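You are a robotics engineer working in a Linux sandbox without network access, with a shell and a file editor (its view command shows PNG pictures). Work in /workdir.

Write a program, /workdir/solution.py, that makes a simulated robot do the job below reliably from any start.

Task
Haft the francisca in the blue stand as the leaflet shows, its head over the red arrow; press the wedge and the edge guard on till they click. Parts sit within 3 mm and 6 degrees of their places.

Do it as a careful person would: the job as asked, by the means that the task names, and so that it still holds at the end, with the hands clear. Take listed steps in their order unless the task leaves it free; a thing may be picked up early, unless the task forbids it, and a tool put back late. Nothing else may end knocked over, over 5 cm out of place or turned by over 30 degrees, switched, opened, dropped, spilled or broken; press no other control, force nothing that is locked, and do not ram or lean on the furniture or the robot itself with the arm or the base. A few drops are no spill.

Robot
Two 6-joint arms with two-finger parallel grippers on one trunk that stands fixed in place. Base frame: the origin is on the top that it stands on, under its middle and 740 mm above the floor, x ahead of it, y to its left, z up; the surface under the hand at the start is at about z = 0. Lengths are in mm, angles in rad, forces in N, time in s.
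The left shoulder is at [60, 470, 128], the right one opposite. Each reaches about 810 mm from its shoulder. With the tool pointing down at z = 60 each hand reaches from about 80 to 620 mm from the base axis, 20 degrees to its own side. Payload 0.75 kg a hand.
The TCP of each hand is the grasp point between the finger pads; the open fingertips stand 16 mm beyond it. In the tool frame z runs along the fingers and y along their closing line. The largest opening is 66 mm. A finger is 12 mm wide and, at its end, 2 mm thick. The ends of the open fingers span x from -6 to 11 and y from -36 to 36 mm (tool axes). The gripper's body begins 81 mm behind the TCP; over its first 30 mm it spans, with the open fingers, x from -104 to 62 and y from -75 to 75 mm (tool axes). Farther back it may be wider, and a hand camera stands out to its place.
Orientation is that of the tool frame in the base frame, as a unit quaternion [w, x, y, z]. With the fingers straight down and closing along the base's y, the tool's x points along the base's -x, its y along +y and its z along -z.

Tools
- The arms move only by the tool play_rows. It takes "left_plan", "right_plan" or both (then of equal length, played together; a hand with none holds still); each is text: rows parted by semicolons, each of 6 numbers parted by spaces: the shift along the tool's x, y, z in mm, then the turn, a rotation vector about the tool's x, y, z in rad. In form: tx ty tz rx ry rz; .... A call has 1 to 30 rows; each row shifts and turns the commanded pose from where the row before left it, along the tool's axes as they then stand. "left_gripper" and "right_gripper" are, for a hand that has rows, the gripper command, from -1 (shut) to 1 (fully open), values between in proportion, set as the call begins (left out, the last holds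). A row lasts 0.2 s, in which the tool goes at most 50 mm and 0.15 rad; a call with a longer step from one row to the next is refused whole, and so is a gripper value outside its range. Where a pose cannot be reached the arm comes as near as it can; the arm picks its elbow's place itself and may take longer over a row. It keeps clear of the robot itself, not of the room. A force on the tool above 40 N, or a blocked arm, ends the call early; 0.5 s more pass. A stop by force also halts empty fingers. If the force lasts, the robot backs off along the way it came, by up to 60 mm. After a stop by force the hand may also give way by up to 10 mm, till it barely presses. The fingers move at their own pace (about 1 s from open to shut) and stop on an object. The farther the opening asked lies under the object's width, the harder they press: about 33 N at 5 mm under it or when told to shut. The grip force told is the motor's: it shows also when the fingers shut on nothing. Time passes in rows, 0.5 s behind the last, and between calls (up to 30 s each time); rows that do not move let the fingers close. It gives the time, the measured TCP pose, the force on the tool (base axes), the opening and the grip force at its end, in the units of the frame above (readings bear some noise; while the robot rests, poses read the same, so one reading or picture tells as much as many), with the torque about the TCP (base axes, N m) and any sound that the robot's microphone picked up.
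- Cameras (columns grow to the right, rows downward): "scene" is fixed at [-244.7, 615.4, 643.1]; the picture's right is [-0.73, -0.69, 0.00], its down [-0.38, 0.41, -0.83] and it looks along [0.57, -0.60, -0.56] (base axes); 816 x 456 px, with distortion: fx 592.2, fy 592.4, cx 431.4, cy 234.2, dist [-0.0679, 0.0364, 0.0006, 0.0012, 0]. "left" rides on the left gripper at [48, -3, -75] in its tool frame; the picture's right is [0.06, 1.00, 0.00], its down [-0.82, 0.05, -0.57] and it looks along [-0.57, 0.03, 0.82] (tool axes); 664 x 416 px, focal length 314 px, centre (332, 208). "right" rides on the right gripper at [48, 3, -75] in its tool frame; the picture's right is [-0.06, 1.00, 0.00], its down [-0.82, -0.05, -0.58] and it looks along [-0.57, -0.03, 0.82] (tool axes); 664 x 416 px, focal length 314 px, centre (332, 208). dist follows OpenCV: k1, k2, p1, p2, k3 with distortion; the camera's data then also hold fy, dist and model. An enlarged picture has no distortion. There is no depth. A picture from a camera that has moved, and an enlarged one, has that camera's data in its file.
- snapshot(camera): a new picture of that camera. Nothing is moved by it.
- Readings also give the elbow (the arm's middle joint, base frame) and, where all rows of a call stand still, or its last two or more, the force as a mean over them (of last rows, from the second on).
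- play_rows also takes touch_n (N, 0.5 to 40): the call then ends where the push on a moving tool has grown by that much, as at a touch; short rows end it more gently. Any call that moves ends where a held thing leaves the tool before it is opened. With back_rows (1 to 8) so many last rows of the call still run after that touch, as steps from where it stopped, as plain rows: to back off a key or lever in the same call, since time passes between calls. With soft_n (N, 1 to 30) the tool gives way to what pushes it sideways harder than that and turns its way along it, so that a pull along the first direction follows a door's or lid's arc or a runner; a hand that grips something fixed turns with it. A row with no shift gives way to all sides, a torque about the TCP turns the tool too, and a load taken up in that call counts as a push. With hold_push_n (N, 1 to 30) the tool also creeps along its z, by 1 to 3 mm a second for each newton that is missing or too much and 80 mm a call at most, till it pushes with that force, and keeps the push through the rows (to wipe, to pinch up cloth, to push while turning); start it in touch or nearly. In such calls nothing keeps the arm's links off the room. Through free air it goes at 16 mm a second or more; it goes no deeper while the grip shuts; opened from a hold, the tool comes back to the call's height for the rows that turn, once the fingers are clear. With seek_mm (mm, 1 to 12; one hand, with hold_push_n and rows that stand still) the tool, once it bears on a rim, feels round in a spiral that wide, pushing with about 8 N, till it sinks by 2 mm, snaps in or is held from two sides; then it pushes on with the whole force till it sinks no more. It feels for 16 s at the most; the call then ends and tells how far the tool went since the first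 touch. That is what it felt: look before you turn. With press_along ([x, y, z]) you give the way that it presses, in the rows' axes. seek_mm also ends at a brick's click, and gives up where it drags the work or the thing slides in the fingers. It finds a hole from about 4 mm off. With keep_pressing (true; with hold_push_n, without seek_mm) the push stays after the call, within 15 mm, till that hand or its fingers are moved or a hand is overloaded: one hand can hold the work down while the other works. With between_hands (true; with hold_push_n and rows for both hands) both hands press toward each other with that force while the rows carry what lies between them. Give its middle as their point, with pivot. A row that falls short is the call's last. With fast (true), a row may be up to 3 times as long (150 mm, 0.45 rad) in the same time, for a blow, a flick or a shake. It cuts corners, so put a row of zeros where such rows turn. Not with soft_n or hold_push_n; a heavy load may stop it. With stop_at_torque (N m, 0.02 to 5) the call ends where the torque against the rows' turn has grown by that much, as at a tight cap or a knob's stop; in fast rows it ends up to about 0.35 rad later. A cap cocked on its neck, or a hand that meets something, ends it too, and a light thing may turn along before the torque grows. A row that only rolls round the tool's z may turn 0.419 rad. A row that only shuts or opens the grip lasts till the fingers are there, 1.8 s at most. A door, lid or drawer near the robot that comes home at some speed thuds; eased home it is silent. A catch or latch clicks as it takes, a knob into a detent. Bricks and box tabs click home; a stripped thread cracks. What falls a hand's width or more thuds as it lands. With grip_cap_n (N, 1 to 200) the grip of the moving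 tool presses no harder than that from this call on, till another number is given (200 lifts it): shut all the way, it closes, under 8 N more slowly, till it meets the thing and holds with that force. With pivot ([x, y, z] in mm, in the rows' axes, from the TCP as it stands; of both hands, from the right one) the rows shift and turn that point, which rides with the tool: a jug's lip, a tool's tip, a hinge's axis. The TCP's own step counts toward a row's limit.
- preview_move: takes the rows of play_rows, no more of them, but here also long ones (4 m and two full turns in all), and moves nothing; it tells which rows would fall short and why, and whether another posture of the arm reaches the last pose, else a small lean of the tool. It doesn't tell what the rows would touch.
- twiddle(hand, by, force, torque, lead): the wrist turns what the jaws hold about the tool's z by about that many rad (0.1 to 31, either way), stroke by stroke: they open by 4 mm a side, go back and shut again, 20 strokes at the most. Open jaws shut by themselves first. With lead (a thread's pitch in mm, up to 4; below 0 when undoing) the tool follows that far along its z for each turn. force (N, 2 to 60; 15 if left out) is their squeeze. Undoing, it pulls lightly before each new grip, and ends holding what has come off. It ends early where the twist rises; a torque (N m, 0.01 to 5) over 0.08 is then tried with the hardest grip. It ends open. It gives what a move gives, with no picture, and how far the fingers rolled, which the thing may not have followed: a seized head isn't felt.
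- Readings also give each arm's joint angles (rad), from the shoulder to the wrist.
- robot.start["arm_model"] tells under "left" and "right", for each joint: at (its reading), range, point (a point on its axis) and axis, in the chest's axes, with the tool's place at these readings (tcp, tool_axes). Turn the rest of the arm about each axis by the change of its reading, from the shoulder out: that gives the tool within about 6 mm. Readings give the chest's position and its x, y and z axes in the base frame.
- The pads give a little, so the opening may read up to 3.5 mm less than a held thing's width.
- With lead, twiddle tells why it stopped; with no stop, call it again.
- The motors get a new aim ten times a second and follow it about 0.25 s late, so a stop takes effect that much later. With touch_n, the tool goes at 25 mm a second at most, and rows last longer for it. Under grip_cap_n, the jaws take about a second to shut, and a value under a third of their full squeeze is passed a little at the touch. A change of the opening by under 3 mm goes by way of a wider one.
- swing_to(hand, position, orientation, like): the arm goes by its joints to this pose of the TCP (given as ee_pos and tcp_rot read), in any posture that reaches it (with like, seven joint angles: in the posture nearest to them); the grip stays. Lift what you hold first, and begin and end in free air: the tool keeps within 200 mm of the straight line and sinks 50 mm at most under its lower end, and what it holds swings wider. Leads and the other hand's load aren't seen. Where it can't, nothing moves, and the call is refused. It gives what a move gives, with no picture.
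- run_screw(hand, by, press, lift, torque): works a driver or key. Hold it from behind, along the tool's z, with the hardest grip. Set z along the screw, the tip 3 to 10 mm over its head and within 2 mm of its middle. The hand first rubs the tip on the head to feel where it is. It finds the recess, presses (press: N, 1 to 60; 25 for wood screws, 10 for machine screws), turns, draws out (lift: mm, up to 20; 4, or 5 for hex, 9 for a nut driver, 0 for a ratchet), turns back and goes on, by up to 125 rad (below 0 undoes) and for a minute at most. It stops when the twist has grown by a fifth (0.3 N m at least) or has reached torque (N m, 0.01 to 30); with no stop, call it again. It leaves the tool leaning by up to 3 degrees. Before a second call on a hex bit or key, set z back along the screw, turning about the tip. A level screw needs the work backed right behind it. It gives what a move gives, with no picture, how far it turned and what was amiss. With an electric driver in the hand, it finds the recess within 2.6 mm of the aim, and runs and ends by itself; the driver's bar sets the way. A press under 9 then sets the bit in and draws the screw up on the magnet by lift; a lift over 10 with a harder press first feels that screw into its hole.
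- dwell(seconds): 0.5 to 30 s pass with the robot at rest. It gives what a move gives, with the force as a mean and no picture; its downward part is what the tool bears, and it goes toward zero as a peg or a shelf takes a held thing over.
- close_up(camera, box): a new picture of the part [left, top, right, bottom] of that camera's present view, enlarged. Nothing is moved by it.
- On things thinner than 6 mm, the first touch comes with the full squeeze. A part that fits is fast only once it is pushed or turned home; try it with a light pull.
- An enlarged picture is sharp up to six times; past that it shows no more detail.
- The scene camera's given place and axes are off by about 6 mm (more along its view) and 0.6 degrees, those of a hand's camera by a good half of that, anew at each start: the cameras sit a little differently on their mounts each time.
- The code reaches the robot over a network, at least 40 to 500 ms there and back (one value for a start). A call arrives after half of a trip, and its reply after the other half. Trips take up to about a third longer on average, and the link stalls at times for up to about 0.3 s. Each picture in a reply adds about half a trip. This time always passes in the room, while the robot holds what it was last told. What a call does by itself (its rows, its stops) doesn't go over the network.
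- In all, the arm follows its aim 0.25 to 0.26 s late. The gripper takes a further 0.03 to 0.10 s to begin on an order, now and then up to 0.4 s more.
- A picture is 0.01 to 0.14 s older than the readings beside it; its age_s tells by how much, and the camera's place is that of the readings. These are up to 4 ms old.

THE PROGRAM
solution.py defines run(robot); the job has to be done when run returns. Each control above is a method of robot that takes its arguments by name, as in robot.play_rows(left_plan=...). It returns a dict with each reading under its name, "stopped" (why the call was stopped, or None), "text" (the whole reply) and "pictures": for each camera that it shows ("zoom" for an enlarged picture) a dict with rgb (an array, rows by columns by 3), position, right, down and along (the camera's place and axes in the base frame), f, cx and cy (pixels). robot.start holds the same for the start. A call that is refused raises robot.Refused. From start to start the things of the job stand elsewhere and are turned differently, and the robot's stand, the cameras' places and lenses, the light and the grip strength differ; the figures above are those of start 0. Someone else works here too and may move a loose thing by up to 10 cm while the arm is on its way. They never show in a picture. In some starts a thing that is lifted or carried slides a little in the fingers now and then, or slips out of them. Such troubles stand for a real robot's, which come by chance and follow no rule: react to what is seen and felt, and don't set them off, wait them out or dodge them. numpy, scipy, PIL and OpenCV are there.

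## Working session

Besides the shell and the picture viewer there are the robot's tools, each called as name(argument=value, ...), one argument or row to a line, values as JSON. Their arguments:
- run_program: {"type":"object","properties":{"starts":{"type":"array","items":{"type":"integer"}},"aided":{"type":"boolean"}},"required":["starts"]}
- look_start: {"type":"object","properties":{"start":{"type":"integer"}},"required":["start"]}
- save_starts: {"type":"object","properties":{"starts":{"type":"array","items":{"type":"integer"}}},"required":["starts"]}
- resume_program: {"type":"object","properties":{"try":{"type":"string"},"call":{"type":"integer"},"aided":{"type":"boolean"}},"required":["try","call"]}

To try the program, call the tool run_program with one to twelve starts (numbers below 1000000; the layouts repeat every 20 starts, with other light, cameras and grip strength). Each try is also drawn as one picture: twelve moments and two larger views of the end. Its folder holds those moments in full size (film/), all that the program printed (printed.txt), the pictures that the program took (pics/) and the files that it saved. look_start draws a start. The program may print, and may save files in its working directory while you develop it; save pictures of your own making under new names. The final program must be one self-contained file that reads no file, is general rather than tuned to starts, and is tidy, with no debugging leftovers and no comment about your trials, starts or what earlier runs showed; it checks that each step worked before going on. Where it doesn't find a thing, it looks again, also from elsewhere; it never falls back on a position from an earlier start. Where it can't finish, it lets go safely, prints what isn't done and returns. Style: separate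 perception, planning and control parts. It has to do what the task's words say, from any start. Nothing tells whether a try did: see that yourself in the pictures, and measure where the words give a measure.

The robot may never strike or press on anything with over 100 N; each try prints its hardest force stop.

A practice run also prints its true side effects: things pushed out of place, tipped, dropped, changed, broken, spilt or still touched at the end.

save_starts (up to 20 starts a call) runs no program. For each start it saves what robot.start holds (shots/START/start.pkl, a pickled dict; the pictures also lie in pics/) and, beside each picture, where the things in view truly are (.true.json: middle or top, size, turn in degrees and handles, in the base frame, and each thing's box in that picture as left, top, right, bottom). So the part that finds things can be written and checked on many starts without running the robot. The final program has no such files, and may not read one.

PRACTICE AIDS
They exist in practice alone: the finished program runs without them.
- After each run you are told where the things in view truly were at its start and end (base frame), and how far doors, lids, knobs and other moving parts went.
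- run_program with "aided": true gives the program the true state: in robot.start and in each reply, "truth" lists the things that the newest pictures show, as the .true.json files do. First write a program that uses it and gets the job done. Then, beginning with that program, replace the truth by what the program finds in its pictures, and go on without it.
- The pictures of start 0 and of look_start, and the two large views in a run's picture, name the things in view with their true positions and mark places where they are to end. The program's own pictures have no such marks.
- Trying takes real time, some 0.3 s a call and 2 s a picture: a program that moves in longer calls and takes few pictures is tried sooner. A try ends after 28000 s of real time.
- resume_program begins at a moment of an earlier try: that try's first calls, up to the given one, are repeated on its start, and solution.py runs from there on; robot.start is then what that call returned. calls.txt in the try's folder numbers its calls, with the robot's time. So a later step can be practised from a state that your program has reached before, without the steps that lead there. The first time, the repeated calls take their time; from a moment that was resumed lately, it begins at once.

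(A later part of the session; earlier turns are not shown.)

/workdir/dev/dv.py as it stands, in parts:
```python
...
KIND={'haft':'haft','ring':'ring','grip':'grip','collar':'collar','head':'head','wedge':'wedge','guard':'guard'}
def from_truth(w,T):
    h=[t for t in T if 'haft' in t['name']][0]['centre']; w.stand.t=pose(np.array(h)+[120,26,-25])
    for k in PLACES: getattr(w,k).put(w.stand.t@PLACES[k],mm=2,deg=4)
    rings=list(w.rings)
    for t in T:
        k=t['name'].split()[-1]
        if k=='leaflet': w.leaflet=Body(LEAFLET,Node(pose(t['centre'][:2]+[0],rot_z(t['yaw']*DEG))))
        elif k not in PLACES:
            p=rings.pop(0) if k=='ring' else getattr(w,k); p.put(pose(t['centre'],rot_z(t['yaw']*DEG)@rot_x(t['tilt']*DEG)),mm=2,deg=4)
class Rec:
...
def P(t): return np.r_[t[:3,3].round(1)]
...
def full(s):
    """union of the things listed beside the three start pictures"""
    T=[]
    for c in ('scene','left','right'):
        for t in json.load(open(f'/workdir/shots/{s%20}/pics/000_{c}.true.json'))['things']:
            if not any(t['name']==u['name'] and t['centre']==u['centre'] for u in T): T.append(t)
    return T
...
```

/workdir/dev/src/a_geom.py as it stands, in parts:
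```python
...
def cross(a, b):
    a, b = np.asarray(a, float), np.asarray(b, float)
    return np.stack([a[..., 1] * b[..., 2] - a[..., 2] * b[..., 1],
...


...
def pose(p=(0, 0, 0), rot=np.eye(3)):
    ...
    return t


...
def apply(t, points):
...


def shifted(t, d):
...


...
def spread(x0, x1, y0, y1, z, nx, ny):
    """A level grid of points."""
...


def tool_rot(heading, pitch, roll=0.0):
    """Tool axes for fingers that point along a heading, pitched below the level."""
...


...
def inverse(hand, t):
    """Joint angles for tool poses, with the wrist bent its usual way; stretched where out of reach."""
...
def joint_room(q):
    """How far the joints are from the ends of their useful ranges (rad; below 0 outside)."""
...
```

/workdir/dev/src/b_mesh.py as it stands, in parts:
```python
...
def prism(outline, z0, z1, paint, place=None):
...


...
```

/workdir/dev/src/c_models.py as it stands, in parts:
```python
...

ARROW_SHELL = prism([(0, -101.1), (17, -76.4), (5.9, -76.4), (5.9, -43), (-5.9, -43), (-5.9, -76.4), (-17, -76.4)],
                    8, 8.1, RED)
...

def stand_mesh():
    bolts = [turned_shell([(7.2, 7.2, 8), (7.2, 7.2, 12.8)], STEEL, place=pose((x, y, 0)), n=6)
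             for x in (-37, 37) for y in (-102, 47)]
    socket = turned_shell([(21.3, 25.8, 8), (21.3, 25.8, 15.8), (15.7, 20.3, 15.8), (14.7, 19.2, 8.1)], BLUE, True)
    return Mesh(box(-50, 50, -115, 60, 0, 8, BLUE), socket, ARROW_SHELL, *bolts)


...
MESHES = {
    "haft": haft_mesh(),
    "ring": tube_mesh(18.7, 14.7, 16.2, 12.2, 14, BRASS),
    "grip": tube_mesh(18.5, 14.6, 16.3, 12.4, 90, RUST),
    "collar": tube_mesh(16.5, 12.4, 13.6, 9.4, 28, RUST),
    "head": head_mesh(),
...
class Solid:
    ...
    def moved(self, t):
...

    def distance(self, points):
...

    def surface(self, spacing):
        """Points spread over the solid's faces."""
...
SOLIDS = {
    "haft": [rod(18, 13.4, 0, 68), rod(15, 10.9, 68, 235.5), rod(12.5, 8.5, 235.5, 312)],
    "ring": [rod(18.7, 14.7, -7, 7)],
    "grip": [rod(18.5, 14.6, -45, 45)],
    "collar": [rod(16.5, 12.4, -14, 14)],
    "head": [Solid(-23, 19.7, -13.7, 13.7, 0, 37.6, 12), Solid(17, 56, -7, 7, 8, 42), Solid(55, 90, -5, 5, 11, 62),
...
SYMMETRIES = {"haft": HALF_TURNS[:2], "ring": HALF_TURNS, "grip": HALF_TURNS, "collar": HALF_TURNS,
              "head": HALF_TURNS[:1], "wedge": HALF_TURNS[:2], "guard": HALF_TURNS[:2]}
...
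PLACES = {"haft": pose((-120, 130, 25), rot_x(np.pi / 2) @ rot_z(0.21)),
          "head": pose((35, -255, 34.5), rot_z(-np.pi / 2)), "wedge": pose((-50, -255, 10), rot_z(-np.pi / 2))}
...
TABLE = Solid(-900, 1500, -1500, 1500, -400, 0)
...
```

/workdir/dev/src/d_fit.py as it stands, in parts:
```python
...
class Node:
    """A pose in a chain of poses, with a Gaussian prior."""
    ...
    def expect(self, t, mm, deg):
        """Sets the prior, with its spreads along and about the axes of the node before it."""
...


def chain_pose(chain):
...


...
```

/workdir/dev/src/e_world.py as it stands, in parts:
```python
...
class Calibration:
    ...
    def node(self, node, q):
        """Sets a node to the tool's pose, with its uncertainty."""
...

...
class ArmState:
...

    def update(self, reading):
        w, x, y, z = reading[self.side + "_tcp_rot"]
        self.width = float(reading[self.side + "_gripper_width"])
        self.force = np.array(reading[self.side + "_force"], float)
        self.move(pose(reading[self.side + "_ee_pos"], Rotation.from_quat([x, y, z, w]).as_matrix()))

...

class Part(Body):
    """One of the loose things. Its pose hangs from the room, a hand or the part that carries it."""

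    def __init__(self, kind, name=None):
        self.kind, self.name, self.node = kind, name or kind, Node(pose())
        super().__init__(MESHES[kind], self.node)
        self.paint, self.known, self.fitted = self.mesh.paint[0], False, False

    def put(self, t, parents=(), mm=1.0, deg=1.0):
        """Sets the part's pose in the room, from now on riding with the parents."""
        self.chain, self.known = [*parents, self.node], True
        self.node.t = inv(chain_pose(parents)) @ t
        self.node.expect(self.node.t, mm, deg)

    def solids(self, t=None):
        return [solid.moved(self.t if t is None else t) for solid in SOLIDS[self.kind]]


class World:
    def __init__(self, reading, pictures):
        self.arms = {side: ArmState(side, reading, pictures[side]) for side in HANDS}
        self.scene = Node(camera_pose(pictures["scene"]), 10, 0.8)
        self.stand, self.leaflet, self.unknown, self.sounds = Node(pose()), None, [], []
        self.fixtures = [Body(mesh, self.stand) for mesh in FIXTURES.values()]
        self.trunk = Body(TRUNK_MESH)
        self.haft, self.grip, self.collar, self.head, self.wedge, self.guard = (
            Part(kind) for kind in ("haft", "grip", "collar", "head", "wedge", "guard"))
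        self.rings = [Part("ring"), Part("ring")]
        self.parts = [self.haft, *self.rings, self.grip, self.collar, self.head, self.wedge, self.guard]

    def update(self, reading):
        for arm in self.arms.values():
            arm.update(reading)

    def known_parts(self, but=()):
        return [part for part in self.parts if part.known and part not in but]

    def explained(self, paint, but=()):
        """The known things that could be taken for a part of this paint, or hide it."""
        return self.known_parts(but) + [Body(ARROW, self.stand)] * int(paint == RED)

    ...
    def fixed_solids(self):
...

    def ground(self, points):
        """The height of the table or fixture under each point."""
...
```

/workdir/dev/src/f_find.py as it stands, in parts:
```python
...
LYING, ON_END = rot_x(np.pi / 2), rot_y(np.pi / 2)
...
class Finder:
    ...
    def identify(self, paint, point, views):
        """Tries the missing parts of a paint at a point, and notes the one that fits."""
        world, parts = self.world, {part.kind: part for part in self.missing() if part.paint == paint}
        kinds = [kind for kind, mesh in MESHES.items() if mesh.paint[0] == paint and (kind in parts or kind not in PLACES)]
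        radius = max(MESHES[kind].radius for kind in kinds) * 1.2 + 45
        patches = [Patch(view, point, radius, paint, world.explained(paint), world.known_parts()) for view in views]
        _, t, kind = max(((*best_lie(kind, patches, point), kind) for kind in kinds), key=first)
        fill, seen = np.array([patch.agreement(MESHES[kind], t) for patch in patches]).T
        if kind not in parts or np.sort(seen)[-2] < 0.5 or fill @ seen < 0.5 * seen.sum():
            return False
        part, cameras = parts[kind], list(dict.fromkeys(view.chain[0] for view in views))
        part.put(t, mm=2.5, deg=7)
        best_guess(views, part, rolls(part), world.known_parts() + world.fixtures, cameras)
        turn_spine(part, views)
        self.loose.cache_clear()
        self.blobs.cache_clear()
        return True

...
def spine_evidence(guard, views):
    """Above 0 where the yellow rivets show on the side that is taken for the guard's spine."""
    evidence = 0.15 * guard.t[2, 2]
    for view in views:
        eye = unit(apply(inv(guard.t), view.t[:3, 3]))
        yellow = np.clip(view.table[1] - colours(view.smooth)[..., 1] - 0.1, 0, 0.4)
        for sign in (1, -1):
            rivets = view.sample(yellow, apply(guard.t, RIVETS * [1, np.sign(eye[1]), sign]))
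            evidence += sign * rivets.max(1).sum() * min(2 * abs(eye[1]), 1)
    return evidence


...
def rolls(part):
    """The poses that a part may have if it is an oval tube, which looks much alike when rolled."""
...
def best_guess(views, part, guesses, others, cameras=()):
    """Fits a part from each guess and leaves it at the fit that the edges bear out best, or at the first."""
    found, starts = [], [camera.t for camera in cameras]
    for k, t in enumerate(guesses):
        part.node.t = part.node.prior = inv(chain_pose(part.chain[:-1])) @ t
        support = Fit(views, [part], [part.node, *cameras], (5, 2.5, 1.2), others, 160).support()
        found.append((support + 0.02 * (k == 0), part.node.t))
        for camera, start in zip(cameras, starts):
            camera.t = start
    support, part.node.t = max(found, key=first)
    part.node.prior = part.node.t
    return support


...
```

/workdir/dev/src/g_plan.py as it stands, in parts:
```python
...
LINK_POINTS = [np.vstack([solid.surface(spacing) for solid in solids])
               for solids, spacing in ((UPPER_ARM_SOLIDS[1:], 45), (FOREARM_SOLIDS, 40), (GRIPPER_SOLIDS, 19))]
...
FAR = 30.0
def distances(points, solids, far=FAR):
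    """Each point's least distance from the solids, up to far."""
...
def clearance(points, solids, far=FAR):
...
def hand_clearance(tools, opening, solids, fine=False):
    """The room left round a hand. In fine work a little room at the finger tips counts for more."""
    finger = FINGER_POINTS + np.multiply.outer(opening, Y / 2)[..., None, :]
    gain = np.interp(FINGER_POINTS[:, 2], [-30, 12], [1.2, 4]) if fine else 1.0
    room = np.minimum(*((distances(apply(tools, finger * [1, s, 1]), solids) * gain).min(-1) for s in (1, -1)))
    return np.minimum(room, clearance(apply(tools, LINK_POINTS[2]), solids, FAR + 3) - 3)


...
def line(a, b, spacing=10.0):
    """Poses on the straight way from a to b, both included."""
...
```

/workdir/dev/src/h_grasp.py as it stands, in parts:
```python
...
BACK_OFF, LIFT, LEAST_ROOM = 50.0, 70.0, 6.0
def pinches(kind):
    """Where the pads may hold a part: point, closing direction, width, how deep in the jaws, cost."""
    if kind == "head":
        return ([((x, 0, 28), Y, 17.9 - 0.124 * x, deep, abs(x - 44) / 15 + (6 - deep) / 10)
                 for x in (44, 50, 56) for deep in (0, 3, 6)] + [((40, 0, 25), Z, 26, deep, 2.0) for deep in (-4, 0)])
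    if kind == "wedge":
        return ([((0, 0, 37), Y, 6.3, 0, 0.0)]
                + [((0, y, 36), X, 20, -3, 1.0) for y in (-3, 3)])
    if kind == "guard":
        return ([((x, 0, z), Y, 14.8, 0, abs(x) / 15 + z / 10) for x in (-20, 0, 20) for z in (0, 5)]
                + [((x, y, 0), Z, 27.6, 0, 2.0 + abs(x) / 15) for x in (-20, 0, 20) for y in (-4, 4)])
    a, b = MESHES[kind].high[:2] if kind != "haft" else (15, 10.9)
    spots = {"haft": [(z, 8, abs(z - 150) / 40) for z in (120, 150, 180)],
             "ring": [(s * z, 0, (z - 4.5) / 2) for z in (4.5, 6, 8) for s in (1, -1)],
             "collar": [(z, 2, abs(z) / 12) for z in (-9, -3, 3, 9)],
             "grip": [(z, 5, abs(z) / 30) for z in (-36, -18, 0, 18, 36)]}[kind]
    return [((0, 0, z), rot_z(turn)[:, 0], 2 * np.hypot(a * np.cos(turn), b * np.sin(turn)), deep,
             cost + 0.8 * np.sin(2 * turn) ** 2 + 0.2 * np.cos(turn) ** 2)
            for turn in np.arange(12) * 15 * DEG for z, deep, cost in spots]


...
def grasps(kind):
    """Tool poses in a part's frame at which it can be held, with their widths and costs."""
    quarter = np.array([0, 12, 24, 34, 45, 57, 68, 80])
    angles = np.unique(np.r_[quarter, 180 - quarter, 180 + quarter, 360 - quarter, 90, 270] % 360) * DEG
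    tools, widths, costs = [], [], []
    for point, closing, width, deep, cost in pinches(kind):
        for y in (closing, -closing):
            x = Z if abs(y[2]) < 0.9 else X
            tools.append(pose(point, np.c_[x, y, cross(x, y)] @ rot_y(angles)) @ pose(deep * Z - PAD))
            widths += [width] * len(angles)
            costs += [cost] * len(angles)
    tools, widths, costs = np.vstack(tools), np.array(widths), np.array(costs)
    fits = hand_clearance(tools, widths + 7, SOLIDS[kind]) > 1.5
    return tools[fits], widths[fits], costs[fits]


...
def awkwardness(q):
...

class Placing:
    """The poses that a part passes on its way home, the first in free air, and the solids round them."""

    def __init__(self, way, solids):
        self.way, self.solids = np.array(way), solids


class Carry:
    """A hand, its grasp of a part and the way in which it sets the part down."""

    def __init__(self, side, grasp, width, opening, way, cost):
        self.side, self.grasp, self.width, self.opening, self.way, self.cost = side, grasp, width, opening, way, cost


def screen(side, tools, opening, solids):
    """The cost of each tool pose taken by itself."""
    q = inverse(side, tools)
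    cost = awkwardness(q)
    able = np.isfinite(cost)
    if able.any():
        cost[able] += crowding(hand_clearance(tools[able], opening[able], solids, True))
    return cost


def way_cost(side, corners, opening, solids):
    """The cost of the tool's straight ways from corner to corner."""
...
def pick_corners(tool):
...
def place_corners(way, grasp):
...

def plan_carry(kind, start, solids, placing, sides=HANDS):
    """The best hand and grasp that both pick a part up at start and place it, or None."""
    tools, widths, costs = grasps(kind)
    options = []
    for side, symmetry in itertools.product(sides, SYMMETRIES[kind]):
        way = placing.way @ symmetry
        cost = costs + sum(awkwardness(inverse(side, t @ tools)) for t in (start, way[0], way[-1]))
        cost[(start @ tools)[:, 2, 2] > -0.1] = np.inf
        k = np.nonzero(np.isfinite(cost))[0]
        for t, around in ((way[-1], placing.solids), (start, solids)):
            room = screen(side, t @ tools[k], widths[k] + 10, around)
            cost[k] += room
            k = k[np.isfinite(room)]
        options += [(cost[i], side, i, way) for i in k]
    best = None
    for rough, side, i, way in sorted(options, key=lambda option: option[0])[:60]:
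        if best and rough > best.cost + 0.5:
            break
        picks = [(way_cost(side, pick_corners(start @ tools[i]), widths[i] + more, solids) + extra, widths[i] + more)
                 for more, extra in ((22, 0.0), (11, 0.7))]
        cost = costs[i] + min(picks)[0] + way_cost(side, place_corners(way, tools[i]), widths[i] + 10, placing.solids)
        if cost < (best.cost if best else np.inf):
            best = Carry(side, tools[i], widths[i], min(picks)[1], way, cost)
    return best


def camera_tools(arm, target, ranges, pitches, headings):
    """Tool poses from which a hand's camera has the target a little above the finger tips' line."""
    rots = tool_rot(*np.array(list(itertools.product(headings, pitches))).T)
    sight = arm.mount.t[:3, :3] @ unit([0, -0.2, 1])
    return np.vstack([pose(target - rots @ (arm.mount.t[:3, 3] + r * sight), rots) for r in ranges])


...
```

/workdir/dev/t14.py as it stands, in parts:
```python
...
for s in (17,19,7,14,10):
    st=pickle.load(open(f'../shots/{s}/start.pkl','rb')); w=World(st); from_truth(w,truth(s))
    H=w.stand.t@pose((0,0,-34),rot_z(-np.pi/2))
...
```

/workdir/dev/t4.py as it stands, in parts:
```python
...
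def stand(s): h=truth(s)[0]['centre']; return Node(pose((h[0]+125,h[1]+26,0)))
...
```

```bash
cd /workdir/dev; python3 - <<'EOF'
p='src/f_find.py'; s=open(p).read()
s=s.replace("best_guess(views, part, rolls(part), world.known_parts() + world.fixtures, cameras)","best_guess(views, part, [t], world.known_parts() + world.fixtures, cameras)")
s=s.replace("evidence = 0.15 * guard.t[2, 2]","evidence = 0.5 * guard.t[2, 2]")
s=s.replace("support + 0.02 * (k == 0)","support + 0.03 * (k == 0)")
open(p,'w').write(s)

p='src/e_world.py'; s=open(p).read()
i=s.index('class Part(Body)'); j=s.index('class World')
s=s[:i]+'''class Part(Body):
    """One of the things to be put together. Its pose hangs from the room, a hand or the part that carries it."""

    def __init__(self, kind, base, home, gates, out=Z):
        """Its seat is the pose home on a base, entered against out through openings at the distances in gates."""
        self.kind, self.node = kind, Node(pose())
        super().__init__(MESHES[kind], self.node)
        self.base, self.home, self.gates, self.out = base, home, gates, out
        self.paint, self.known, self.fitted, self.moves = self.mesh.paint[0], False, False, 0

    def put(self, t, parents=(), mm=1.0, deg=1.0):
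        """Sets the part's pose in the room, from now on riding with the parents."""
        self.chain, self.known = [*parents, self.node], True
        self.node.t = inv(chain_pose(parents)) @ t
        self.node.expect(self.node.t, mm, deg)

    def solids(self, t=None):
        return [solid.moved(self.t if t is None else t) for solid in SOLIDS[self.kind]]

    def seat(self, short=0.0):
        """The part's pose this far short of its seat, on its base as that stands or is going to."""
        pending = isinstance(self.base, Part) and not self.base.fitted
        return (self.base.seat() if pending else self.base.t) @ shifted(self.home, short * self.out)

    def way_in(self):
        return np.array([self.seat(self.gates[0] + 30), self.seat()])

    def miss(self):
        """How far the part is short of its seat, off its line, and turned (rad)."""
        seat = self.seat()
        shift, out = self.t[:3, 3] - seat[:3, 3], self.seat(1)[:3, 3] - seat[:3, 3]
        turn = min(distance(seat @ symmetry, self.t)[1] for symmetry in SYMMETRIES[self.kind])
        return shift @ out, np.linalg.norm(cross(shift, out)), turn


def assembly(stand):
    """The parts in the leaflet's order."""
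    def on_haft(kind, z, levels):
        return Part(kind, haft, pose((0, 0, z)), [level - z - MESHES[kind].low[2] for level in levels])
    haft = Part("haft", stand, pose((0, 0, -44), rot_z(-np.pi / 2)), [60.0])
    sleeves = [on_haft(kind, z, (HAFT_TIP, HAFT_SHOULDER)) for kind, z in (("ring", 75), ("grip", 127), ("ring", 179))]
    collar, head, wedge = (on_haft(kind, z, [HAFT_TIP]) for kind, z in (("collar", 249.5), ("head", 263.5), ("wedge", 287)))
    return [haft, *sleeves, collar, head, wedge, Part("guard", head, pose((116, 0, 39), rot_y(np.pi / 2)), [19.0], X)]


'''+s[j:]
i=s.index('        self.haft, self.grip, self.collar'); j=s.index('    def update(self, reading):\n        for arm')
s=s[:i]+'''        self.parts = assembly(self.fixtures[0])

'''+s[j:]
open(p,'w').write(s)

p='src/c_models.py'; s=open(p).read()
s=s.replace('def stand_mesh():','def stand_mesh():',1).replace('ARROW_SHELL = prism(','HAFT_SHOULDER, HAFT_TIP = 235.5, 312.0\nARROW_SHELL = prism(',1)
open(p,'w').write(s)

p='src/h_grasp.py'; s=open(p).read()
i=s.index('class Placing'); j=s.index('def screen(')
s=s[:i]+'''class Carry:
    """A hand, its grasp of a part, and the part's poses before and at its goal: its seat, or a spot on the table."""

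    def __init__(self, part, side, grasp, width, opening, way, cost):
        self.part, self.side, self.grasp, self.width, self.opening = part, side, grasp, width, opening
        self.way, self.cost, self.final = way, cost, True


'''+s[j:]
i=s.index('def plan_carry'); j=s.index('def camera_tools')
s=s[:i]+'''def plan_carry(part, start, way, solids, limit=np.inf):
    """The best hand and grasp that both pick a part up at start and take it along a way, or None."""
    tools, widths, costs = grasps(part.kind)
    options = []
    for side in HANDS:
        picks = costs + awkwardness(inverse(side, start @ tools))
        able = np.nonzero((picks < limit) & ((start @ tools)[:, 2, 2] < -0.1))[0]
        picks[able] += screen(side, start @ tools[able], widths[able] + 10, solids)
        for symmetry in SYMMETRIES[part.kind]:
            k = able[picks[able] < limit]
            cost = picks[k] + screen(side, way[-1] @ symmetry @ tools[k], widths[k] + 10, solids)
            cost += awkwardness(inverse(side, way[0] @ symmetry @ tools[k]))
            options += [(c, side, i, way @ symmetry) for c, i in zip(cost, k) if c < limit]
    best = None
    for rough, side, i, way in sorted(options, key=first)[:60]:
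        if best and rough > best.cost + 0.5:
            break
        pick, opening = min((way_cost(side, pick_corners(start @ tools[i]), widths[i] + more, solids) + extra,
                             widths[i] + more) for more, extra in ((22, 0.0), (11, 0.7)))
        cost = costs[i] + pick + way_cost(side, place_corners(way, tools[i]), widths[i] + 10, solids)
        if cost < (best.cost if best else limit):
            best = Carry(part, side, tools[i], widths[i], opening, way, cost)
    return best


class Planner:
    """Chooses the next thing to carry: a part to its seat, or one that is awkward or in the way to a better spot."""

    EASY = 5.5
    STAGES = {"haft": [LYING], "ring": [np.eye(3)], "grip": [np.eye(3)], "collar": [np.eye(3)],
              "head": [LYING, LYING.T], "wedge": [LYING], "guard": [np.eye(3), ON_END]}

    def __init__(self, world):
        self.world = world

    def later(self, part):
        return self.world.parts[self.world.parts.index(part) + 1:]

    def solids_at_turn(self, part, but=None):
        """The solids as they will stand when a part's turn has come."""
        earlier = self.world.parts[:self.world.parts.index(part)]
        return (self.world.fixed_solids() + [s for p in earlier for s in p.solids(p.t if p.fitted else p.seat())]
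                + [s for p in self.later(part) if p is not but for s in p.solids()])

    def direct(self, part, start=None, but=None, limit=np.inf):
        return plan_carry(part, part.t if start is None else start, part.way_in(), self.solids_at_turn(part, but), limit)

    def blockers(self, part):
        """The later parts that lie on a part or on its way into its seat."""
        poses = [*shifted(part.t, np.outer(np.arange(8, LIFT, 8), Z)), *line(*part.way_in())]
        points = apply(np.array(poses), PART_POINTS[part.kind]).reshape(-1, 3)
        return [other for other in self.later(part) if other.kind not in PLACES and clearance(points, other.solids()) < 3]

    def spots(self, part):
        """Some free spots of the table within easy reach, those near the part first."""
        world, grid = self.world, spread(40, 560, -440, 440, 25, 27, 45)
        room = distances(grid, [s for s in world.solids([part]) if s is not TABLE], 110.0) - part.mesh.radius
        reach = np.min([np.abs(np.linalg.norm(grid - SHOULDER[side], axis=1) - 400) for side in HANDS], 0)
        merit = np.minimum(room, 60) - np.maximum(reach - 50, 0) / 2 - np.linalg.norm(grid - part.t[:3, 3], axis=1) / 30
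        able = (room > 8) & (world.ground(grid) == 0) & (np.linalg.norm(grid - world.stand.t[:3, 3], axis=1) > 140)
        found = []
        for spot in grid[able][np.argsort(-merit[able])]:
            if len(found) < 8 and all(np.linalg.norm(spot - other) > 80 for other in found):
                found.append(spot * [1, 1, 0])
        return found

    def set_downs(self, part):
        """Ways of setting a part down on the table."""
        yaws = np.array([0, 90, 45, 135, 180, 270, 225, 315])[:8 if part.kind in PLACES else 4] * DEG
        for spot, rest, yaw in itertools.product(self.spots(part), self.STAGES[part.kind], yaws):
            rot = rot_z(yaw) @ rest
            t = pose(spot - rot @ part.mesh.middle * [1, 1, 0] - (part.mesh.v @ rot[2]).min() * Z, rot)
            yield np.array([shifted(t, 45 * Z), t])

    def staging(self, part, limit=np.inf):
        """The carry to a spot from which the part is easiest to fit, if both moves cost less than limit."""
        best, solids = None, self.world.solids([part])
        for count, way in enumerate(self.set_downs(part)):
            carry = plan_carry(part, part.t, way, solids, limit)
            onward = carry and self.direct(part, way[-1], limit=limit)
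            if onward:
                best, limit = carry, max(carry.cost, onward.cost)
                best.final = False
            if best and limit < self.EASY - 2.5 + count / 8:
                break
        return best

    def choose_ring(self, part):
        """Gives the first of the rings' seats to the ring that is easier to fit there."""
        for other in self.later(part):
            if other.kind == part.kind:
                costs = [self.direct(part, t, other) for t in (part.t, other.t)]
                if costs[1] and (not costs[0] or costs[1].cost < costs[0].cost - 0.5):
                    part.node, other.node, part.chain, other.chain = other.node, part.node, other.chain, part.chain

    def next_carry(self, part):
        """The carry that brings a part nearer to its seat, or None."""
        direct, blockers = self.direct(part), self.blockers(part)
        cost = direct.cost if direct else np.inf
        if cost < self.EASY and not blockers:
            return direct
        near = [other for other in self.later(part) if other.kind not in PLACES and other not in blockers
                and min(clearance(t[None, :3, 3], other.solids(), 200.0) for t in (part.t, part.seat())) < 160]
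        blockers += [other for other in near if self.direct(part, but=other, limit=cost - 1.5)]
        for other in blockers + [part] + (near if direct is None else []):
            carry = other.moves < 2 + 2 * (direct is None) and self.staging(other, cost - 1 if other is part else np.inf)
            if carry:
                return carry
        return direct


'''+s[j:]
open(p,'w').write(s)

p='dv.py'; s=open(p).read()
s=s.replace("for k in PLACES: getattr(w,k).put(","for k in PLACES: part(w,k).put(").replace("rings=list(w.rings)","rings=[w.parts[1],w.parts[3]]").replace("else getattr(w,k); p.put","else part(w,k); p.put")
s=s.replace("def from_truth","def part(w,k): return [p for p in w.parts if p.kind==k][0]\ndef from_truth")
open(p,'w').write(s)
EOF
cat > t30.py <<'EOF'
from dv import *
hp=lambda t:(round(np.arctan2(t[1,2],t[0,2])/DEG),round(-np.arcsin(t[2,2])/DEG))
for s in map(int,sys.argv[1:]):
    st=pickle.load(open(f'../shots/{s}/start.pkl','rb')); w=World(st,st['pictures']); from_truth(w,full(s)); pl=Planner(w); t0=time.time(); log=[]
    def do(c):
        p=c.part; log.append('%s%s %s %.1f'%(p.kind,'' if c.final else '>'+str(P(c.way[-1]).round().astype(int)),c.side[0],c.cost))
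        if c.final: p.put(p.seat()); p.fitted=True
        else: p.put(c.way[-1]); p.moves+=1
    for p in w.parts:
        pl.choose_ring(p)
        for k in range(5):
            c=pl.next_carry(p)
            if c is None: log.append('!!'+p.kind); break
            if c.final: break
            do(c)
    log.append('|')
    for p in w.parts:
        while not p.fitted:
            c=pl.next_carry(p)
            if c is None: log.append('!!'+p.kind); p.put(p.seat()); p.fitted=True; break
            do(c)
    print(s,round(time.time()-t0),'; '.join(log),flush=True)
EOF
(OMP_NUM_THREADS=1 timeout 550 python3 t30.py 0 1 2 3 4 5 6 7 8 9 > /tmp/a.txt 2>&1 &  OMP_NUM_THREADS=1 timeout 550 python3 t30.py 10 11 12 13 14 15 16 17 18 19 > /tmp/b.txt 2>&1; wait); cat /tmp/a.txt /tmp/b.txt
```

```text
0 77 collar>[  80 -120   14] r 0.2; !!ring; |; haft r 1.1; !!ring; grip l 0.4; ring l 3.7; collar r 0.7; head r 0.0; wedge r 1.0; guard r 0.0
1 184 collar>[140 140  14] l 0.2; guard>[ 120 -140   14] r 0.0; !!ring; |; haft l 0.9; !!ring; grip l 0.2; ring l 3.7; collar l 0.3; head r 0.8; wedge r 1.9; guard r 0.0
2 8 |; haft l 1.1; ring l 5.2; grip l 0.8; ring l 2.6; collar l 0.2; head r 0.8; wedge r 2.3; guard r 0.0
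3 107 grip>[ 460 -300   45] r 0.0; !!ring; |; haft r 2.2; !!ring; grip r 0.7; ring l 3.3; collar l 0.3; head r 0.1; wedge r 1.0; guard r 0.0
4 162 grip>[ 460 -300   45] r 0.2; collar>[ 440 -400   14] r 0.3; !!ring; ring>[ 40 140   7] l 2.5; |; haft l 1.2; !!ring; grip r 1.1; ring l 2.7; collar r 0.6; head r 0.4; wedge r 1.5; guard r 0.0
10 11 |; haft r 1.8; ring l 3.1; grip l 1.3; ring l 3.6; collar l 1.0; head r 0.0; wedge r 1.0; guard r 3.6
11 104 grip>[ 60 160  45] l 0.4; ring>[ 480 -360    7] r 1.8; collar>[ 100 -140   14] r 0.2; !!ring; |; haft l 1.1; !!ring; grip l 0.6; ring r 2.9; collar r 0.6; head r 0.8; wedge r 2.3; guard r 2.7
12 204 grip>[ 40 220  45] l 2.8; guard>[ 460 -300   14] r 0.0; !!ring; |; haft l 1.2; !!ring; grip r 1.2; ring l 2.9; collar l 0.6; head r 0.4; wedge r 1.5; guard r 0.0
13 10 grip>[ 80 140  45] l 4.1; |; haft r 1.1; ring r 2.0; grip l 0.6; ring l 1.6; collar l 0.9; head r 0.0; wedge r 1.1; guard r 0.0
14 140 grip>[ 100 -140   45] r 0.3; collar>[140 -40  14] r 0.2; !!ring; |; haft l 0.9; !!ring; grip r 0.3; ring l 2.9; collar l 1.0; head r 0.6; wedge r 1.0; guard r 0.0
```

```bash
cd /workdir/dev; cat /tmp/a.txt /tmp/b.txt | tail -n +11; cat > t31.py <<'EOF'
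from dv import *
hp=lambda t:(round(np.arctan2(t[1,2],t[0,2])/DEG),round(-np.arcsin(t[2,2])/DEG),round(t[2,0],1))
for s in (0,13):
    st=pickle.load(open(f'../shots/{s}/start.pkl','rb')); w=World(st,st['pictures']); from_truth(w,full(s)); pl=Planner(w)
    p=w.parts[1]; S=pl.solids_at_turn(p); tools,widths,costs=grasps('ring'); way=p.way_in()
    print(s,P(w.stand.t),P(p.t),P(w.parts[3].t))
    rp=hand_clearance(p.t@tools,widths+10,[TABLE],True); 
    up=(rp>LEAST_ROOM)&((p.t@tools)[:,2,2]<-.1)
    rs=hand_clearance(way[-1]@tools,widths+10,w.parts[0].solids(w.parts[0].seat()),True)
    both=up&(rs>LEAST_ROOM); print(len(tools),up.sum(),(rs>LEAST_ROOM).sum(),both.sum())
    seen=set()
    for i in np.nonzero(both)[0]:
        k=hp(way[-1]@tools[i])[1:]+(round(tools[i][2,3],1),)
        if k not in seen: seen.add(k); print('  ',k,round(rp[i],1),round(rs[i],1))
    for side in HANDS:
        for sy in SYMMETRIES['ring'][:2]:
            T=way[-1]@sy@tools[both]; q=inverse(side,T); q0=inverse(side,way[0]@sy@tools[both]); qp=inverse(side,p.t@tools[both])
            print(side,(joint_room(q)>0).sum(),(joint_room(q0)>0).sum(),((joint_room(q)>0)&(joint_room(q0)>0)).sum(),(joint_room(qp)>0).sum(),((joint_room(q)>0)&(joint_room(q0)>0)&(joint_room(qp)>0)).sum(),(hand_clearance(T,widths[both]+10,S,True)>6).sum())
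EOF
python3 t31.py
```

```text
0 [315. -20.   0.] [507. -17.   7.] [422. 296.   7.]
4608 648 2870 0Traceback (most recent call last):
  File "/workdir/dev/t31.py", line 18, in <module>
    print(side,(joint_room(q)>0).sum(),(joint_room(q0)>0).sum(),((joint_room(q)>0)&(joint_room(q0)>0)).sum(),(joint_room(qp)>0).sum(),((joint_room(q)>0)&(joint_room(q0)>0)&(joint_room(qp)>0)).sum(),(hand_clearance(T,widths[both]+10,S,True)>6).sum())
                                                                                                                                                                                                       ~~~~~~~~~~~~~~^^^^^^^^^^^^^^^^^^^^^^^^^^
  File "/workdir/dev/src/g_plan.py", line 48, in hand_clearance
    room = np.minimum(*((distances(apply(tools, finger * [1, s, 1]), solids) * gain).min(-1) for s in (1, -1)))
  File "/workdir/dev/src/g_plan.py", line 48, in <genexpr>
    room = np.minimum(*((distances(apply(tools, finger * [1, s, 1]), solids) * gain).min(-1) for s in (1, -1)))
                         ~~~~~~~~~^^^^^^^^^^^^^^^^^^^^^^^^^^^^^^^^^^^^^^^^^^
  File "/workdir/dev/src/g_plan.py", line 29, in distances
    columns, low, high = np.ascontiguousarray(flat.T), flat.min(0), flat.max(0)
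                                                       ~~~~~~~~^^^
    return umr_minimum(a, axis, None, out, keepdims, initial, where)
ValueError: zero-size array to reduction operation minimum which has no identity
```

```bash
cd /workdir/dev; cat > t31.py <<'EOF'
from dv import *
tools,widths,costs=grasps('ring')
H=[s for s in SOLIDS['haft']]
for z in (4.5,6,8):
  for roll in (0,np.pi):
    for p in (15,20,24,28,32,36,40,45,50,57):
        R=tool_rot(0,p*DEG,roll); g=pose((0,0,z),R)@pose(-PAD); w=np.array(29.4+10)
        def parts(t,S):
            f=FINGER_POINTS+w*Y/2
            return [round(float(clearance(apply(t,f),S)),1)]+[round(float(clearance(apply(t,s.surface(8)),S))) for s in GRIPPER_SOLIDS]
        if z==6: print(z,round(roll),p,'table',parts(shifted(g,7*Z),[TABLE]),'haft75',parts(shifted(g,75*Z),H),'179',parts(shifted(g,179*Z),H))
EOF
python3 t31.py; grep -n "ring" /workdir/runs/010_start17/printed.txt | head; cat e8.py | head -30
```

```text
6 0 15 table [0.2, 10, 15, 30, 30, -26] haft75 [8.6, 30, 30, 30, 30, 30] 179 [8.9, 30, 30, 30, 30, 30]
6 0 20 table [5.3, 19, 26, 30, 30, -18] haft75 [8.2, 30, 30, 30, 30, 30] 179 [8.9, 30, 30, 30, 30, 30]
6 0 24 table [4.9, 25, 30, 30, 30, -11] haft75 [8.0, 30, 30, 30, 30, 30] 179 [8.8, 30, 30, 30, 30, 30]
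6 0 28 table [4.6, 30, 30, 30, 30, -4] haft75 [7.8, 30, 30, 30, 30, 30] 179 [8.8, 30, 30, 30, 30, 30]
6 0 32 table [4.3, 30, 30, 30, 30, 2] haft75 [7.6, 30, 30, 20, 30, 30] 179 [8.8, 30, 30, 30, 30, 30]
6 0 36 table [4.0, 30, 30, 30, 30, 9] haft75 [7.5, 30, 30, 10, 30, 30] 179 [8.8, 30, 30, 24, 30, 30]
6 0 40 table [3.8, 30, 30, 30, 30, 16] haft75 [7.4, 30, 30, -1, 30, 30] 179 [8.8, 30, 30, 17, 30, 30]
6 0 45 table [3.6, 30, 30, 30, 30, 25] haft75 [7.3, 26, 30, -7, 30, 30] 179 [8.8, 28, 30, 10, 30, 30]
6 0 50 table [3.5, 30, 30, 30, 30, 30] haft75 [7.2, 18, 30, -7, 19, 30] 179 [8.8, 21, 30, 3, 22, 30]
6 0 57 table [3.4, 30, 30, 30, 30, 30] haft75 [7.2, 7, 19, -7, 3, 30] 179 [8.8, 10, 21, -2, 10, 30]
6 3 15 table [-0.7, 6, 9, -63, -12, 30] haft75 [9.0, 30, 30, 30, 30, 30] 179 [9.0, 30, 30, 30, 30, 30]
6 3 20 table [4.8, 14, 19, -51, 0, 30] haft75 [8.8, 30, 30, 30, 30, 30] 179 [8.9, 30, 30, 30, 30, 30]
6 3 24 table [5.6, 20, 28, -41, 10, 30] haft75 [8.5, 30, 30, 30, 30, 30] 179 [8.8, 30, 30, 30, 30, 30]
6 3 28 table [5.3, 27, 30, -31, 19, 30] haft75 [8.2, 30, 30, 30, 30, 25] 179 [8.8, 30, 30, 30, 30, 27]
6 3 32 table [4.9, 30, 30, -21, 29, 30] haft75 [8.0, 30, 30, 30, 30, 18] 179 [8.8, 30, 30, 30, 30, 21]
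6 3 36 table [4.7, 30, 30, -10, 30, 30] haft75 [7.8, 30, 30, 30, 30, 12] 179 [8.8, 30, 30, 30, 30, 14]
6 3 40 table [4.4, 30, 30, 0, 30, 30] haft75 [7.7, 30, 30, 30, 30, 5] 179 [8.8, 30, 30, 30, 30, 8]
6 3 45 table [4.2, 30, 30, 13, 30, 30] haft75 [7.6, 29, 30, 30, 30, -3] 179 [8.8, 30, 30, 30, 30, -1]
6 3 50 table [4.0, 30, 30, 27, 30, 30] haft75 [7.5, 22, 30, 30, 30, -11] 179 [8.8, 25, 30, 30, 30, -8]
6 3 57 table [3.8, 30, 30, 30, 30, 30] haft75 [7.4, 12, 24, 30, 30, -11] 179 [8.8, 14, 27, 30, 30, -8]
1:ring left 1.7991108943974101
2:pre ring 0.59 [ 0.5 -0.   0.7 -1.1 -0.1 -0.3]
6: meas ring [0.65, 0.5] [ 1.1 -0.5 -0.9 -1.6 -0.1  2.8]
9: meas ring [0.62, 0.57] [-0.3  0.2 -0.2  0.9 -0.3 -1. ]
16:saved s_ring_a.pkl call 33
19:  T: haft [315.0, 80.0, 112.0] y90 t0 | grip [471.0, 25.0, 45.0] y-91 t0 | ring [315.0, 80.0, 31.0] y-91 t0 | head [350.0, -224.0, 73.0] y91 t91
20:saved s_ring_b.pkl call 39
39:  T: haft [315.0, 80.0, 112.0] y90 t0 | grip [314.0, 80.0, 83.0] y-87 t0 | ring [315.0, 80.0, 31.0] y-91 t0 | head [350.0, -224.0, 73.0] y91 t91 | wedge [265.0, -175.0, 32.0] y-90 t1
from xp import *
from e7 import slip_on
def main(robot):
    x=XP(robot,'/workdir/runs/010_start17/s_grip_b.pkl'); w=x.w
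    slip_on(x,w.collar,249.5)
    x.park('left')
    slip_on(x,w.head,263.5)
    print(x.r.last['text'][:600])
```

```bash
cd /workdir/dev; python3 - <<'EOF'
p='src/h_grasp.py'; s=open(p).read()
s=s.replace('''"ring": [(s * z, 0, (z - 4.5) / 2) for z in (4.5, 6, 8) for s in (1, -1)],''','''"ring": [(s * z, deep, (z - 4.5 - deep / 2) / 3) for z, deep in ((4.5, 0), (6, 0), (6, -2), (7.5, -2))
                      for s in (1, -1)],''')
s=s.replace("quarter = np.array([0, 12, 24, 34, 45, 57, 68, 80])","quarter = np.array([0, 12, 24, 34, 45, 55, 68, 80])")
open(p,'w').write(s)
p='src/g_plan.py'; s=open(p).read()
s=s.replace("    return np.minimum(room, clearance(apply(tools, LINK_POINTS[2]), solids, FAR + 3) - 3)","    return np.minimum(room, clearance(apply(tools, LINK_POINTS[2]), solids))")
open(p,'w').write(s)
EOF
(OMP_NUM_THREADS=1 timeout 550 python3 t30.py 0 1 2 3 4 5 6 7 8 9 > /tmp/a.txt 2>&1 &  OMP_NUM_THREADS=1 timeout 550 python3 t30.py 10 11 12 13 14 15 16 17 18 19 > /tmp/b.txt 2>&1; wait); cat /tmp/a.txt /tmp/b.txt
```

```text
0 8 |; haft r 1.1; ring r 3.0; grip l 0.4; ring l 2.3; collar l 0.2; head r 0.0; wedge r 1.0; guard r 0.0
1 6 |; haft l 0.9; ring l 4.0; grip l 0.2; ring l 3.3; collar l 0.7; head r 0.4; wedge r 1.4; guard r 0.4
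2 10 |; haft l 1.1; ring l 4.2; grip l 0.8; ring l 1.9; collar l 0.2; head r 0.7; wedge r 1.8; guard r 0.0
3 9 |; haft r 2.2; ring r 3.2; grip r 0.3; ring l 1.9; collar l 0.3; head r 0.1; wedge r 1.0; guard r 0.0
4 11 collar>[ 440 -260   14] r 0.2; |; haft l 1.2; ring r 3.0; grip r 0.2; ring l 3.2; collar r 0.6; head r 0.4; wedge r 1.4; guard r 0.0
5 7 |; haft l 0.9; ring l 3.0; grip r 0.2; ring l 1.9; collar l 0.6; head r 0.4; wedge r 1.4; guard r 0.0
6 11 grip>[ 500 -440   45] r 2.0; |; haft r 1.1; ring r 1.4; grip r 0.2; ring l 1.9; collar l 0.5; head r 0.0; wedge r 1.0; guard r 0.0
7 15 grip>[ 400 -200   45] r 0.7; ring>[ 380 -300    7] r 1.6; collar>[ 460 -360   14] r 0.2; !!haft; |; !!haft; ring r 4.6; grip r 0.7; ring l 3.6; collar r 0.5; head r 0.0; wedge r 1.0; guard r 0.0
8 9 |; haft r 1.8; ring l 4.2; grip l 1.5; ring l 3.2; collar l 1.2; head r 0.0; wedge r 1.0; guard r 0.0
9 10 |; haft l 1.2; ring r 1.6; grip l 0.7; ring l 2.0; collar l 0.8; head r 0.4; wedge r 1.4; guard r 0.0
10 13 |; haft r 1.8; ring l 2.4; grip l 1.3; ring l 2.3; collar l 1.0; head r 0.0; wedge r 1.0; guard r 3.1
11 9 grip>[ 60 160  45] l 0.4; |; haft l 1.1; ring l 2.8; grip l 0.6; ring r 1.7; collar l 0.3; head r 0.7; wedge r 1.8; guard r 2.1
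12 10 |; haft l 1.2; ring l 3.0; grip l 0.8; ring l 1.9; collar l 0.4; head r 0.4; wedge r 1.4; guard r 0.0
13 12 grip>[ 80 140  45] l 3.5; |; haft r 1.1; ring r 1.4; grip l 0.2; ring l 1.2; collar l 0.9; head r 0.0; wedge r 1.1; guard r 0.0
14 7 |; haft l 0.9; ring r 3.0; grip l 0.8; ring l 1.6; collar r 0.7; head r 0.4; wedge r 1.0; guard r 0.0
15 8 |; haft l 1.1; ring l 3.4; grip l 3.0; ring l 1.7; collar l 1.4; head r 0.7; wedge r 1.4; guard r 0.0
16 18 grip>[ 40 200  45] l 2.1; collar>[ 380 -220   14] r 2.3; |; haft r 1.8; ring l 4.3; grip r 1.3; ring l 1.9; collar r 0.5; head r 0.0; wedge r 1.0; guard r 0.0
17 11 |; haft l 1.1; ring l 1.0; grip r 0.0; ring l 1.6; collar l 0.8; head r 0.7; wedge r 1.8; guard r 0.0
18 7 |; haft l 0.9; ring l 2.1; grip l 1.0; ring l 1.3; collar l 0.7; head r 0.4; wedge r 1.2; guard r 0.0
19 13 guard>[ 120 -140   49] r 3.6; !!wedge; |; haft l 1.1; ring r 4.0; grip l 0.2; ring l 1.6; collar l 0.5; head r 0.7; !!wedge; guard r 0.2
```

```bash
cd /workdir/dev; cat > t31.py <<'EOF'
from dv import *
hp=lambda t:(round(np.arctan2(t[1,2],t[0,2])/DEG),round(-np.arcsin(t[2,2])/DEG),round(t[2,0],1))
for s,i in ((7,0),(19,6)):
    st=pickle.load(open(f'../shots/{s}/start.pkl','rb')); w=World(st,st['pictures']); from_truth(w,full(s)); pl=Planner(w)
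    p=w.parts[i]; S=pl.solids_at_turn(p); tools,widths,costs=grasps(p.kind); way=p.way_in()
    print(s,P(w.stand.t),P(p.t),P(w.leaflet.t),len(tools))
    for side in HANDS:
        a=np.isfinite(awkwardness(inverse(side,p.t@tools)))&((p.t@tools)[:,2,2]<-.1); b=np.isfinite(screen(side,p.t@tools,widths+10,S))&a
        for sy in SYMMETRIES[p.kind]:
            c=(joint_room(inverse(side,way[0]@sy@tools))>0)&(joint_room(inverse(side,way[1]@sy@tools))>0); d=c&np.isfinite(screen(side,way[1]@sy@tools,widths+10,S))
            print(side,a.sum(),b.sum(),c.sum(),d.sum(),(a&c).sum(),(a&d).sum(),(b&c).sum(),(b&d).sum())
            for k in np.nonzero(b&d)[0][:6]: print('   ',hp(p.t@tools[k]),hp(way[1]@sy@tools[k]),way_cost(side,pick_corners(p.t@tools[k]),widths[k]+11,S),way_cost(side,place_corners(way@sy,tools[k]),widths[k]+10,S))
            if s==19:
              for k in np.nonzero(b)[0][:12]: print('   ',hp(p.t@tools[k]),hp(way[1]@sy@tools[k]),inverse(side,way[0]@sy@tools[k]))
EOF
python3 t31.py
```

```text
7 [215. -20.   0.] [ 95. 110.  25.] [410. 190.   0.] 1056
left 295 5 448 169 101 2 0 0
left 295 5 448 169 119 29 5 1
    (97, 66, np.float64(0.4)) (-15, 24, np.float64(-0.9)) inf inf
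right 393 10 452 217 193 104 9 6
    (97, 66, np.float64(-0.4)) (165, 24, np.float64(0.9)) 1.2173639972423862 inf
    (97, 66, np.float64(0.4)) (165, 24, np.float64(-0.9)) inf inf
    (-180, 87, np.float64(0.0)) (165, 0, np.float64(1.0)) 1.3050420215620793 inf
    (97, 66, np.float64(-0.4)) (165, 24, np.float64(0.9)) 1.366610757656021 inf
    (104, 78, np.float64(-0.2)) (165, 12, np.float64(1.0)) 0.8974468361453726 inf
    (97, 66, np.float64(0.4)) (165, 24, np.float64(-0.9)) inf inf
right 393 10 452 217 178 92 10 3
    (78, 44, np.float64(0.7)) (0, 45, np.float64(-0.7)) inf 0.0
    (97, 66, np.float64(0.4)) (-15, 24, np.float64(-0.9)) inf inf
    (97, 66, np.float64(0.4)) (-15, 24, np.float64(-0.9)) inf inf
19 [365.  80.   0.] [ 315. -175.   10.] [546. 380.   0.] 192
left 10 6 68 46 10 10 6 6
    (-90, 24, np.float64(-0.9)) (-90, 24, np.float64(-0.9)) inf 0.3971227134081043
    (-90, 34, np.float64(-0.8)) (-90, 34, np.float64(-0.8)) inf 0.9116282415384754
    (-90, 45, np.float64(-0.7)) (-90, 45, np.float64(-0.7)) inf 1.2696801265206734
    (-90, 55, np.float64(-0.6)) (-90, 55, np.float64(-0.6)) inf 1.3954476446482431
    (-90, 55, np.float64(0.6)) (-90, 55, np.float64(0.6)) inf 1.0895402119277076
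    (-90, 45, np.float64(0.7)) (-90, 45, np.float64(0.7)) inf 0.8925565098878678
    (-90, 24, np.float64(-0.9)) (-90, 24, np.float64(-0.9)) [ 0.58  0.02  1.57  1.09  1.04 -1.32]
    (-90, 34, np.float64(-0.8)) (-90, 34, np.float64(-0.8)) [ 0.62  0.06  1.41  0.84  1.13 -1.1 ]
    (-90, 45, np.float64(-0.7)) (-90, 45, np.float64(-0.7)) [ 0.68  0.13  1.21  0.61  1.29 -0.91]
    (-90, 55, np.float64(-0.6)) (-90, 55, np.float64(-0.6)) [ 0.73  0.23  1.    0.44  1.49 -0.78]
    (-90, 55, np.float64(0.6)) (-90, 55, np.float64(0.6)) [0.72 0.21 1.04 0.45 1.47 2.34]
    (-90, 45, np.float64(0.7)) (-90, 45, np.float64(0.7)) [0.67 0.12 1.25 0.62 1.28 2.21]
left 10 6 68 46 0 0 0 0
    (-90, 24, np.float64(-0.9)) (90, 24, np.float64(-0.9)) [ 1.09  0.95  0.2  -1.48  2.7   1.46]
    (-90, 34, np.float64(-0.8)) (90, 34, np.float64(-0.8)) [ 1.07  0.9   0.2  -1.17  2.7   1.71]
    (-90, 45, np.float64(-0.7)) (90, 45, np.float64(-0.7)) [ 1.05  0.85  0.2  -0.86  2.66  1.96]
    (-90, 55, np.float64(-0.6)) (90, 55, np.float64(-0.6)) [ 1.03  0.8   0.2  -0.61  2.6   2.14]
    (-90, 55, np.float64(0.6)) (90, 55, np.float64(0.6)) [ 1.03  0.81  0.2  -0.6   2.59 -0.98]
    (-90, 45, np.float64(0.7)) (90, 45, np.float64(0.7)) [ 1.06  0.86  0.2  -0.84  2.66 -1.16]
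right 80 68 40 12 6 0 3 0
    (-90, 34, np.float64(-0.8)) (-90, 34, np.float64(-0.8)) [ 1.17  0.98  0.2  -0.97  2.74  1.98]
    (-90, 45, np.float64(-0.7)) (-90, 45, np.float64(-0.7)) [ 1.16  0.93  0.2  -0.66  2.66  2.24]
    (-90, 55, np.float64(-0.6)) (-90, 55, np.float64(-0.6)) [ 1.14  0.9   0.2  -0.46  2.57  2.39]
    (-90, 68, np.float64(-0.4)) (-90, 68, np.float64(-0.4)) [ 1.12  0.85  0.2  -0.25  2.43  2.52]
    (-90, 80, np.float64(-0.2)) (-90, 80, np.float64(-0.2)) [ 1.09  0.81  0.2  -0.11  2.28  2.6 ]
    (-90, 90, np.float64(-0.0)) (-90, 90, np.float64(-0.0)) [ 1.06  0.79  0.2  -0.    2.16  2.63]
    (90, 80, np.float64(0.2)) (90, 80, np.float64(0.2)) [1.03 0.77 0.2  0.1  2.02 2.65]
    (90, 68, np.float64(0.4)) (90, 68, np.float64(0.4)) [0.99 0.75 0.2  0.21 1.86 2.66]
    (90, 55, np.float64(0.6)) (90, 55, np.float64(0.6)) [0.95 0.75 0.2  0.34 1.67 2.65]
    (90, 45, np.float64(0.7)) (90, 45, np.float64(0.7)) [0.92 0.76 0.2  0.44 1.51 2.62]
    (90, 34, np.float64(0.8)) (90, 34, np.float64(0.8)) [0.89 0.5  0.78 0.63 1.1  2.4 ]
    (90, 24, np.float64(-0.9)) (90, 24, np.float64(-0.9)) [ 0.87  0.42  1.    0.86  0.89 -0.96]
right 80 68 40 12 2 0 1 0
    (-90, 34, np.float64(-0.8)) (90, 34, np.float64(-0.8)) [ 0.89  0.53  0.71  0.61  1.13 -0.72]
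    (-90, 45, np.float64(-0.7)) (90, 45, np.float64(-0.7)) [ 0.93  0.76  0.2   0.44  1.51 -0.52]
    (-90, 55, np.float64(-0.6)) (90, 55, np.float64(-0.6)) [ 0.96  0.75  0.2   0.34  1.67 -0.49]
    (-90, 68, np.float64(-0.4)) (90, 68, np.float64(-0.4)) [ 1.    0.76  0.2   0.21  1.85 -0.48]
    (-90, 80, np.float64(-0.2)) (90, 80, np.float64(-0.2)) [ 1.04  0.77  0.2   0.1   2.02 -0.48]
    (-90, 90, np.float64(-0.0)) (90, 90, np.float64(-0.0)) [ 1.07  0.79  0.2   0.    2.15 -0.5 ]
    (90, 80, np.float64(0.2)) (-90, 80, np.float64(0.2)) [ 1.09  0.82  0.2  -0.11  2.28 -0.54]
    (90, 68, np.float64(0.4)) (-90, 68, np.float64(0.4)) [ 1.12  0.86  0.2  -0.25  2.42 -0.61]
    (90, 55, np.float64(0.6)) (-90, 55, np.float64(0.6)) [ 1.14  0.9   0.2  -0.45  2.56 -0.74]
    (90, 45, np.float64(0.7)) (-90, 45, np.float64(0.7)) [ 1.16  0.94  0.2  -0.65  2.66 -0.89]
    (90, 34, np.float64(0.8)) (-90, 34, np.float64(0.8)) [ 1.17  0.99  0.2  -0.95  2.74 -1.14]
    (90, 24, np.float64(-0.9)) (-90, 24, np.float64(-0.9)) [ 1.18  1.02  0.2  -1.32  2.77  1.67]
```

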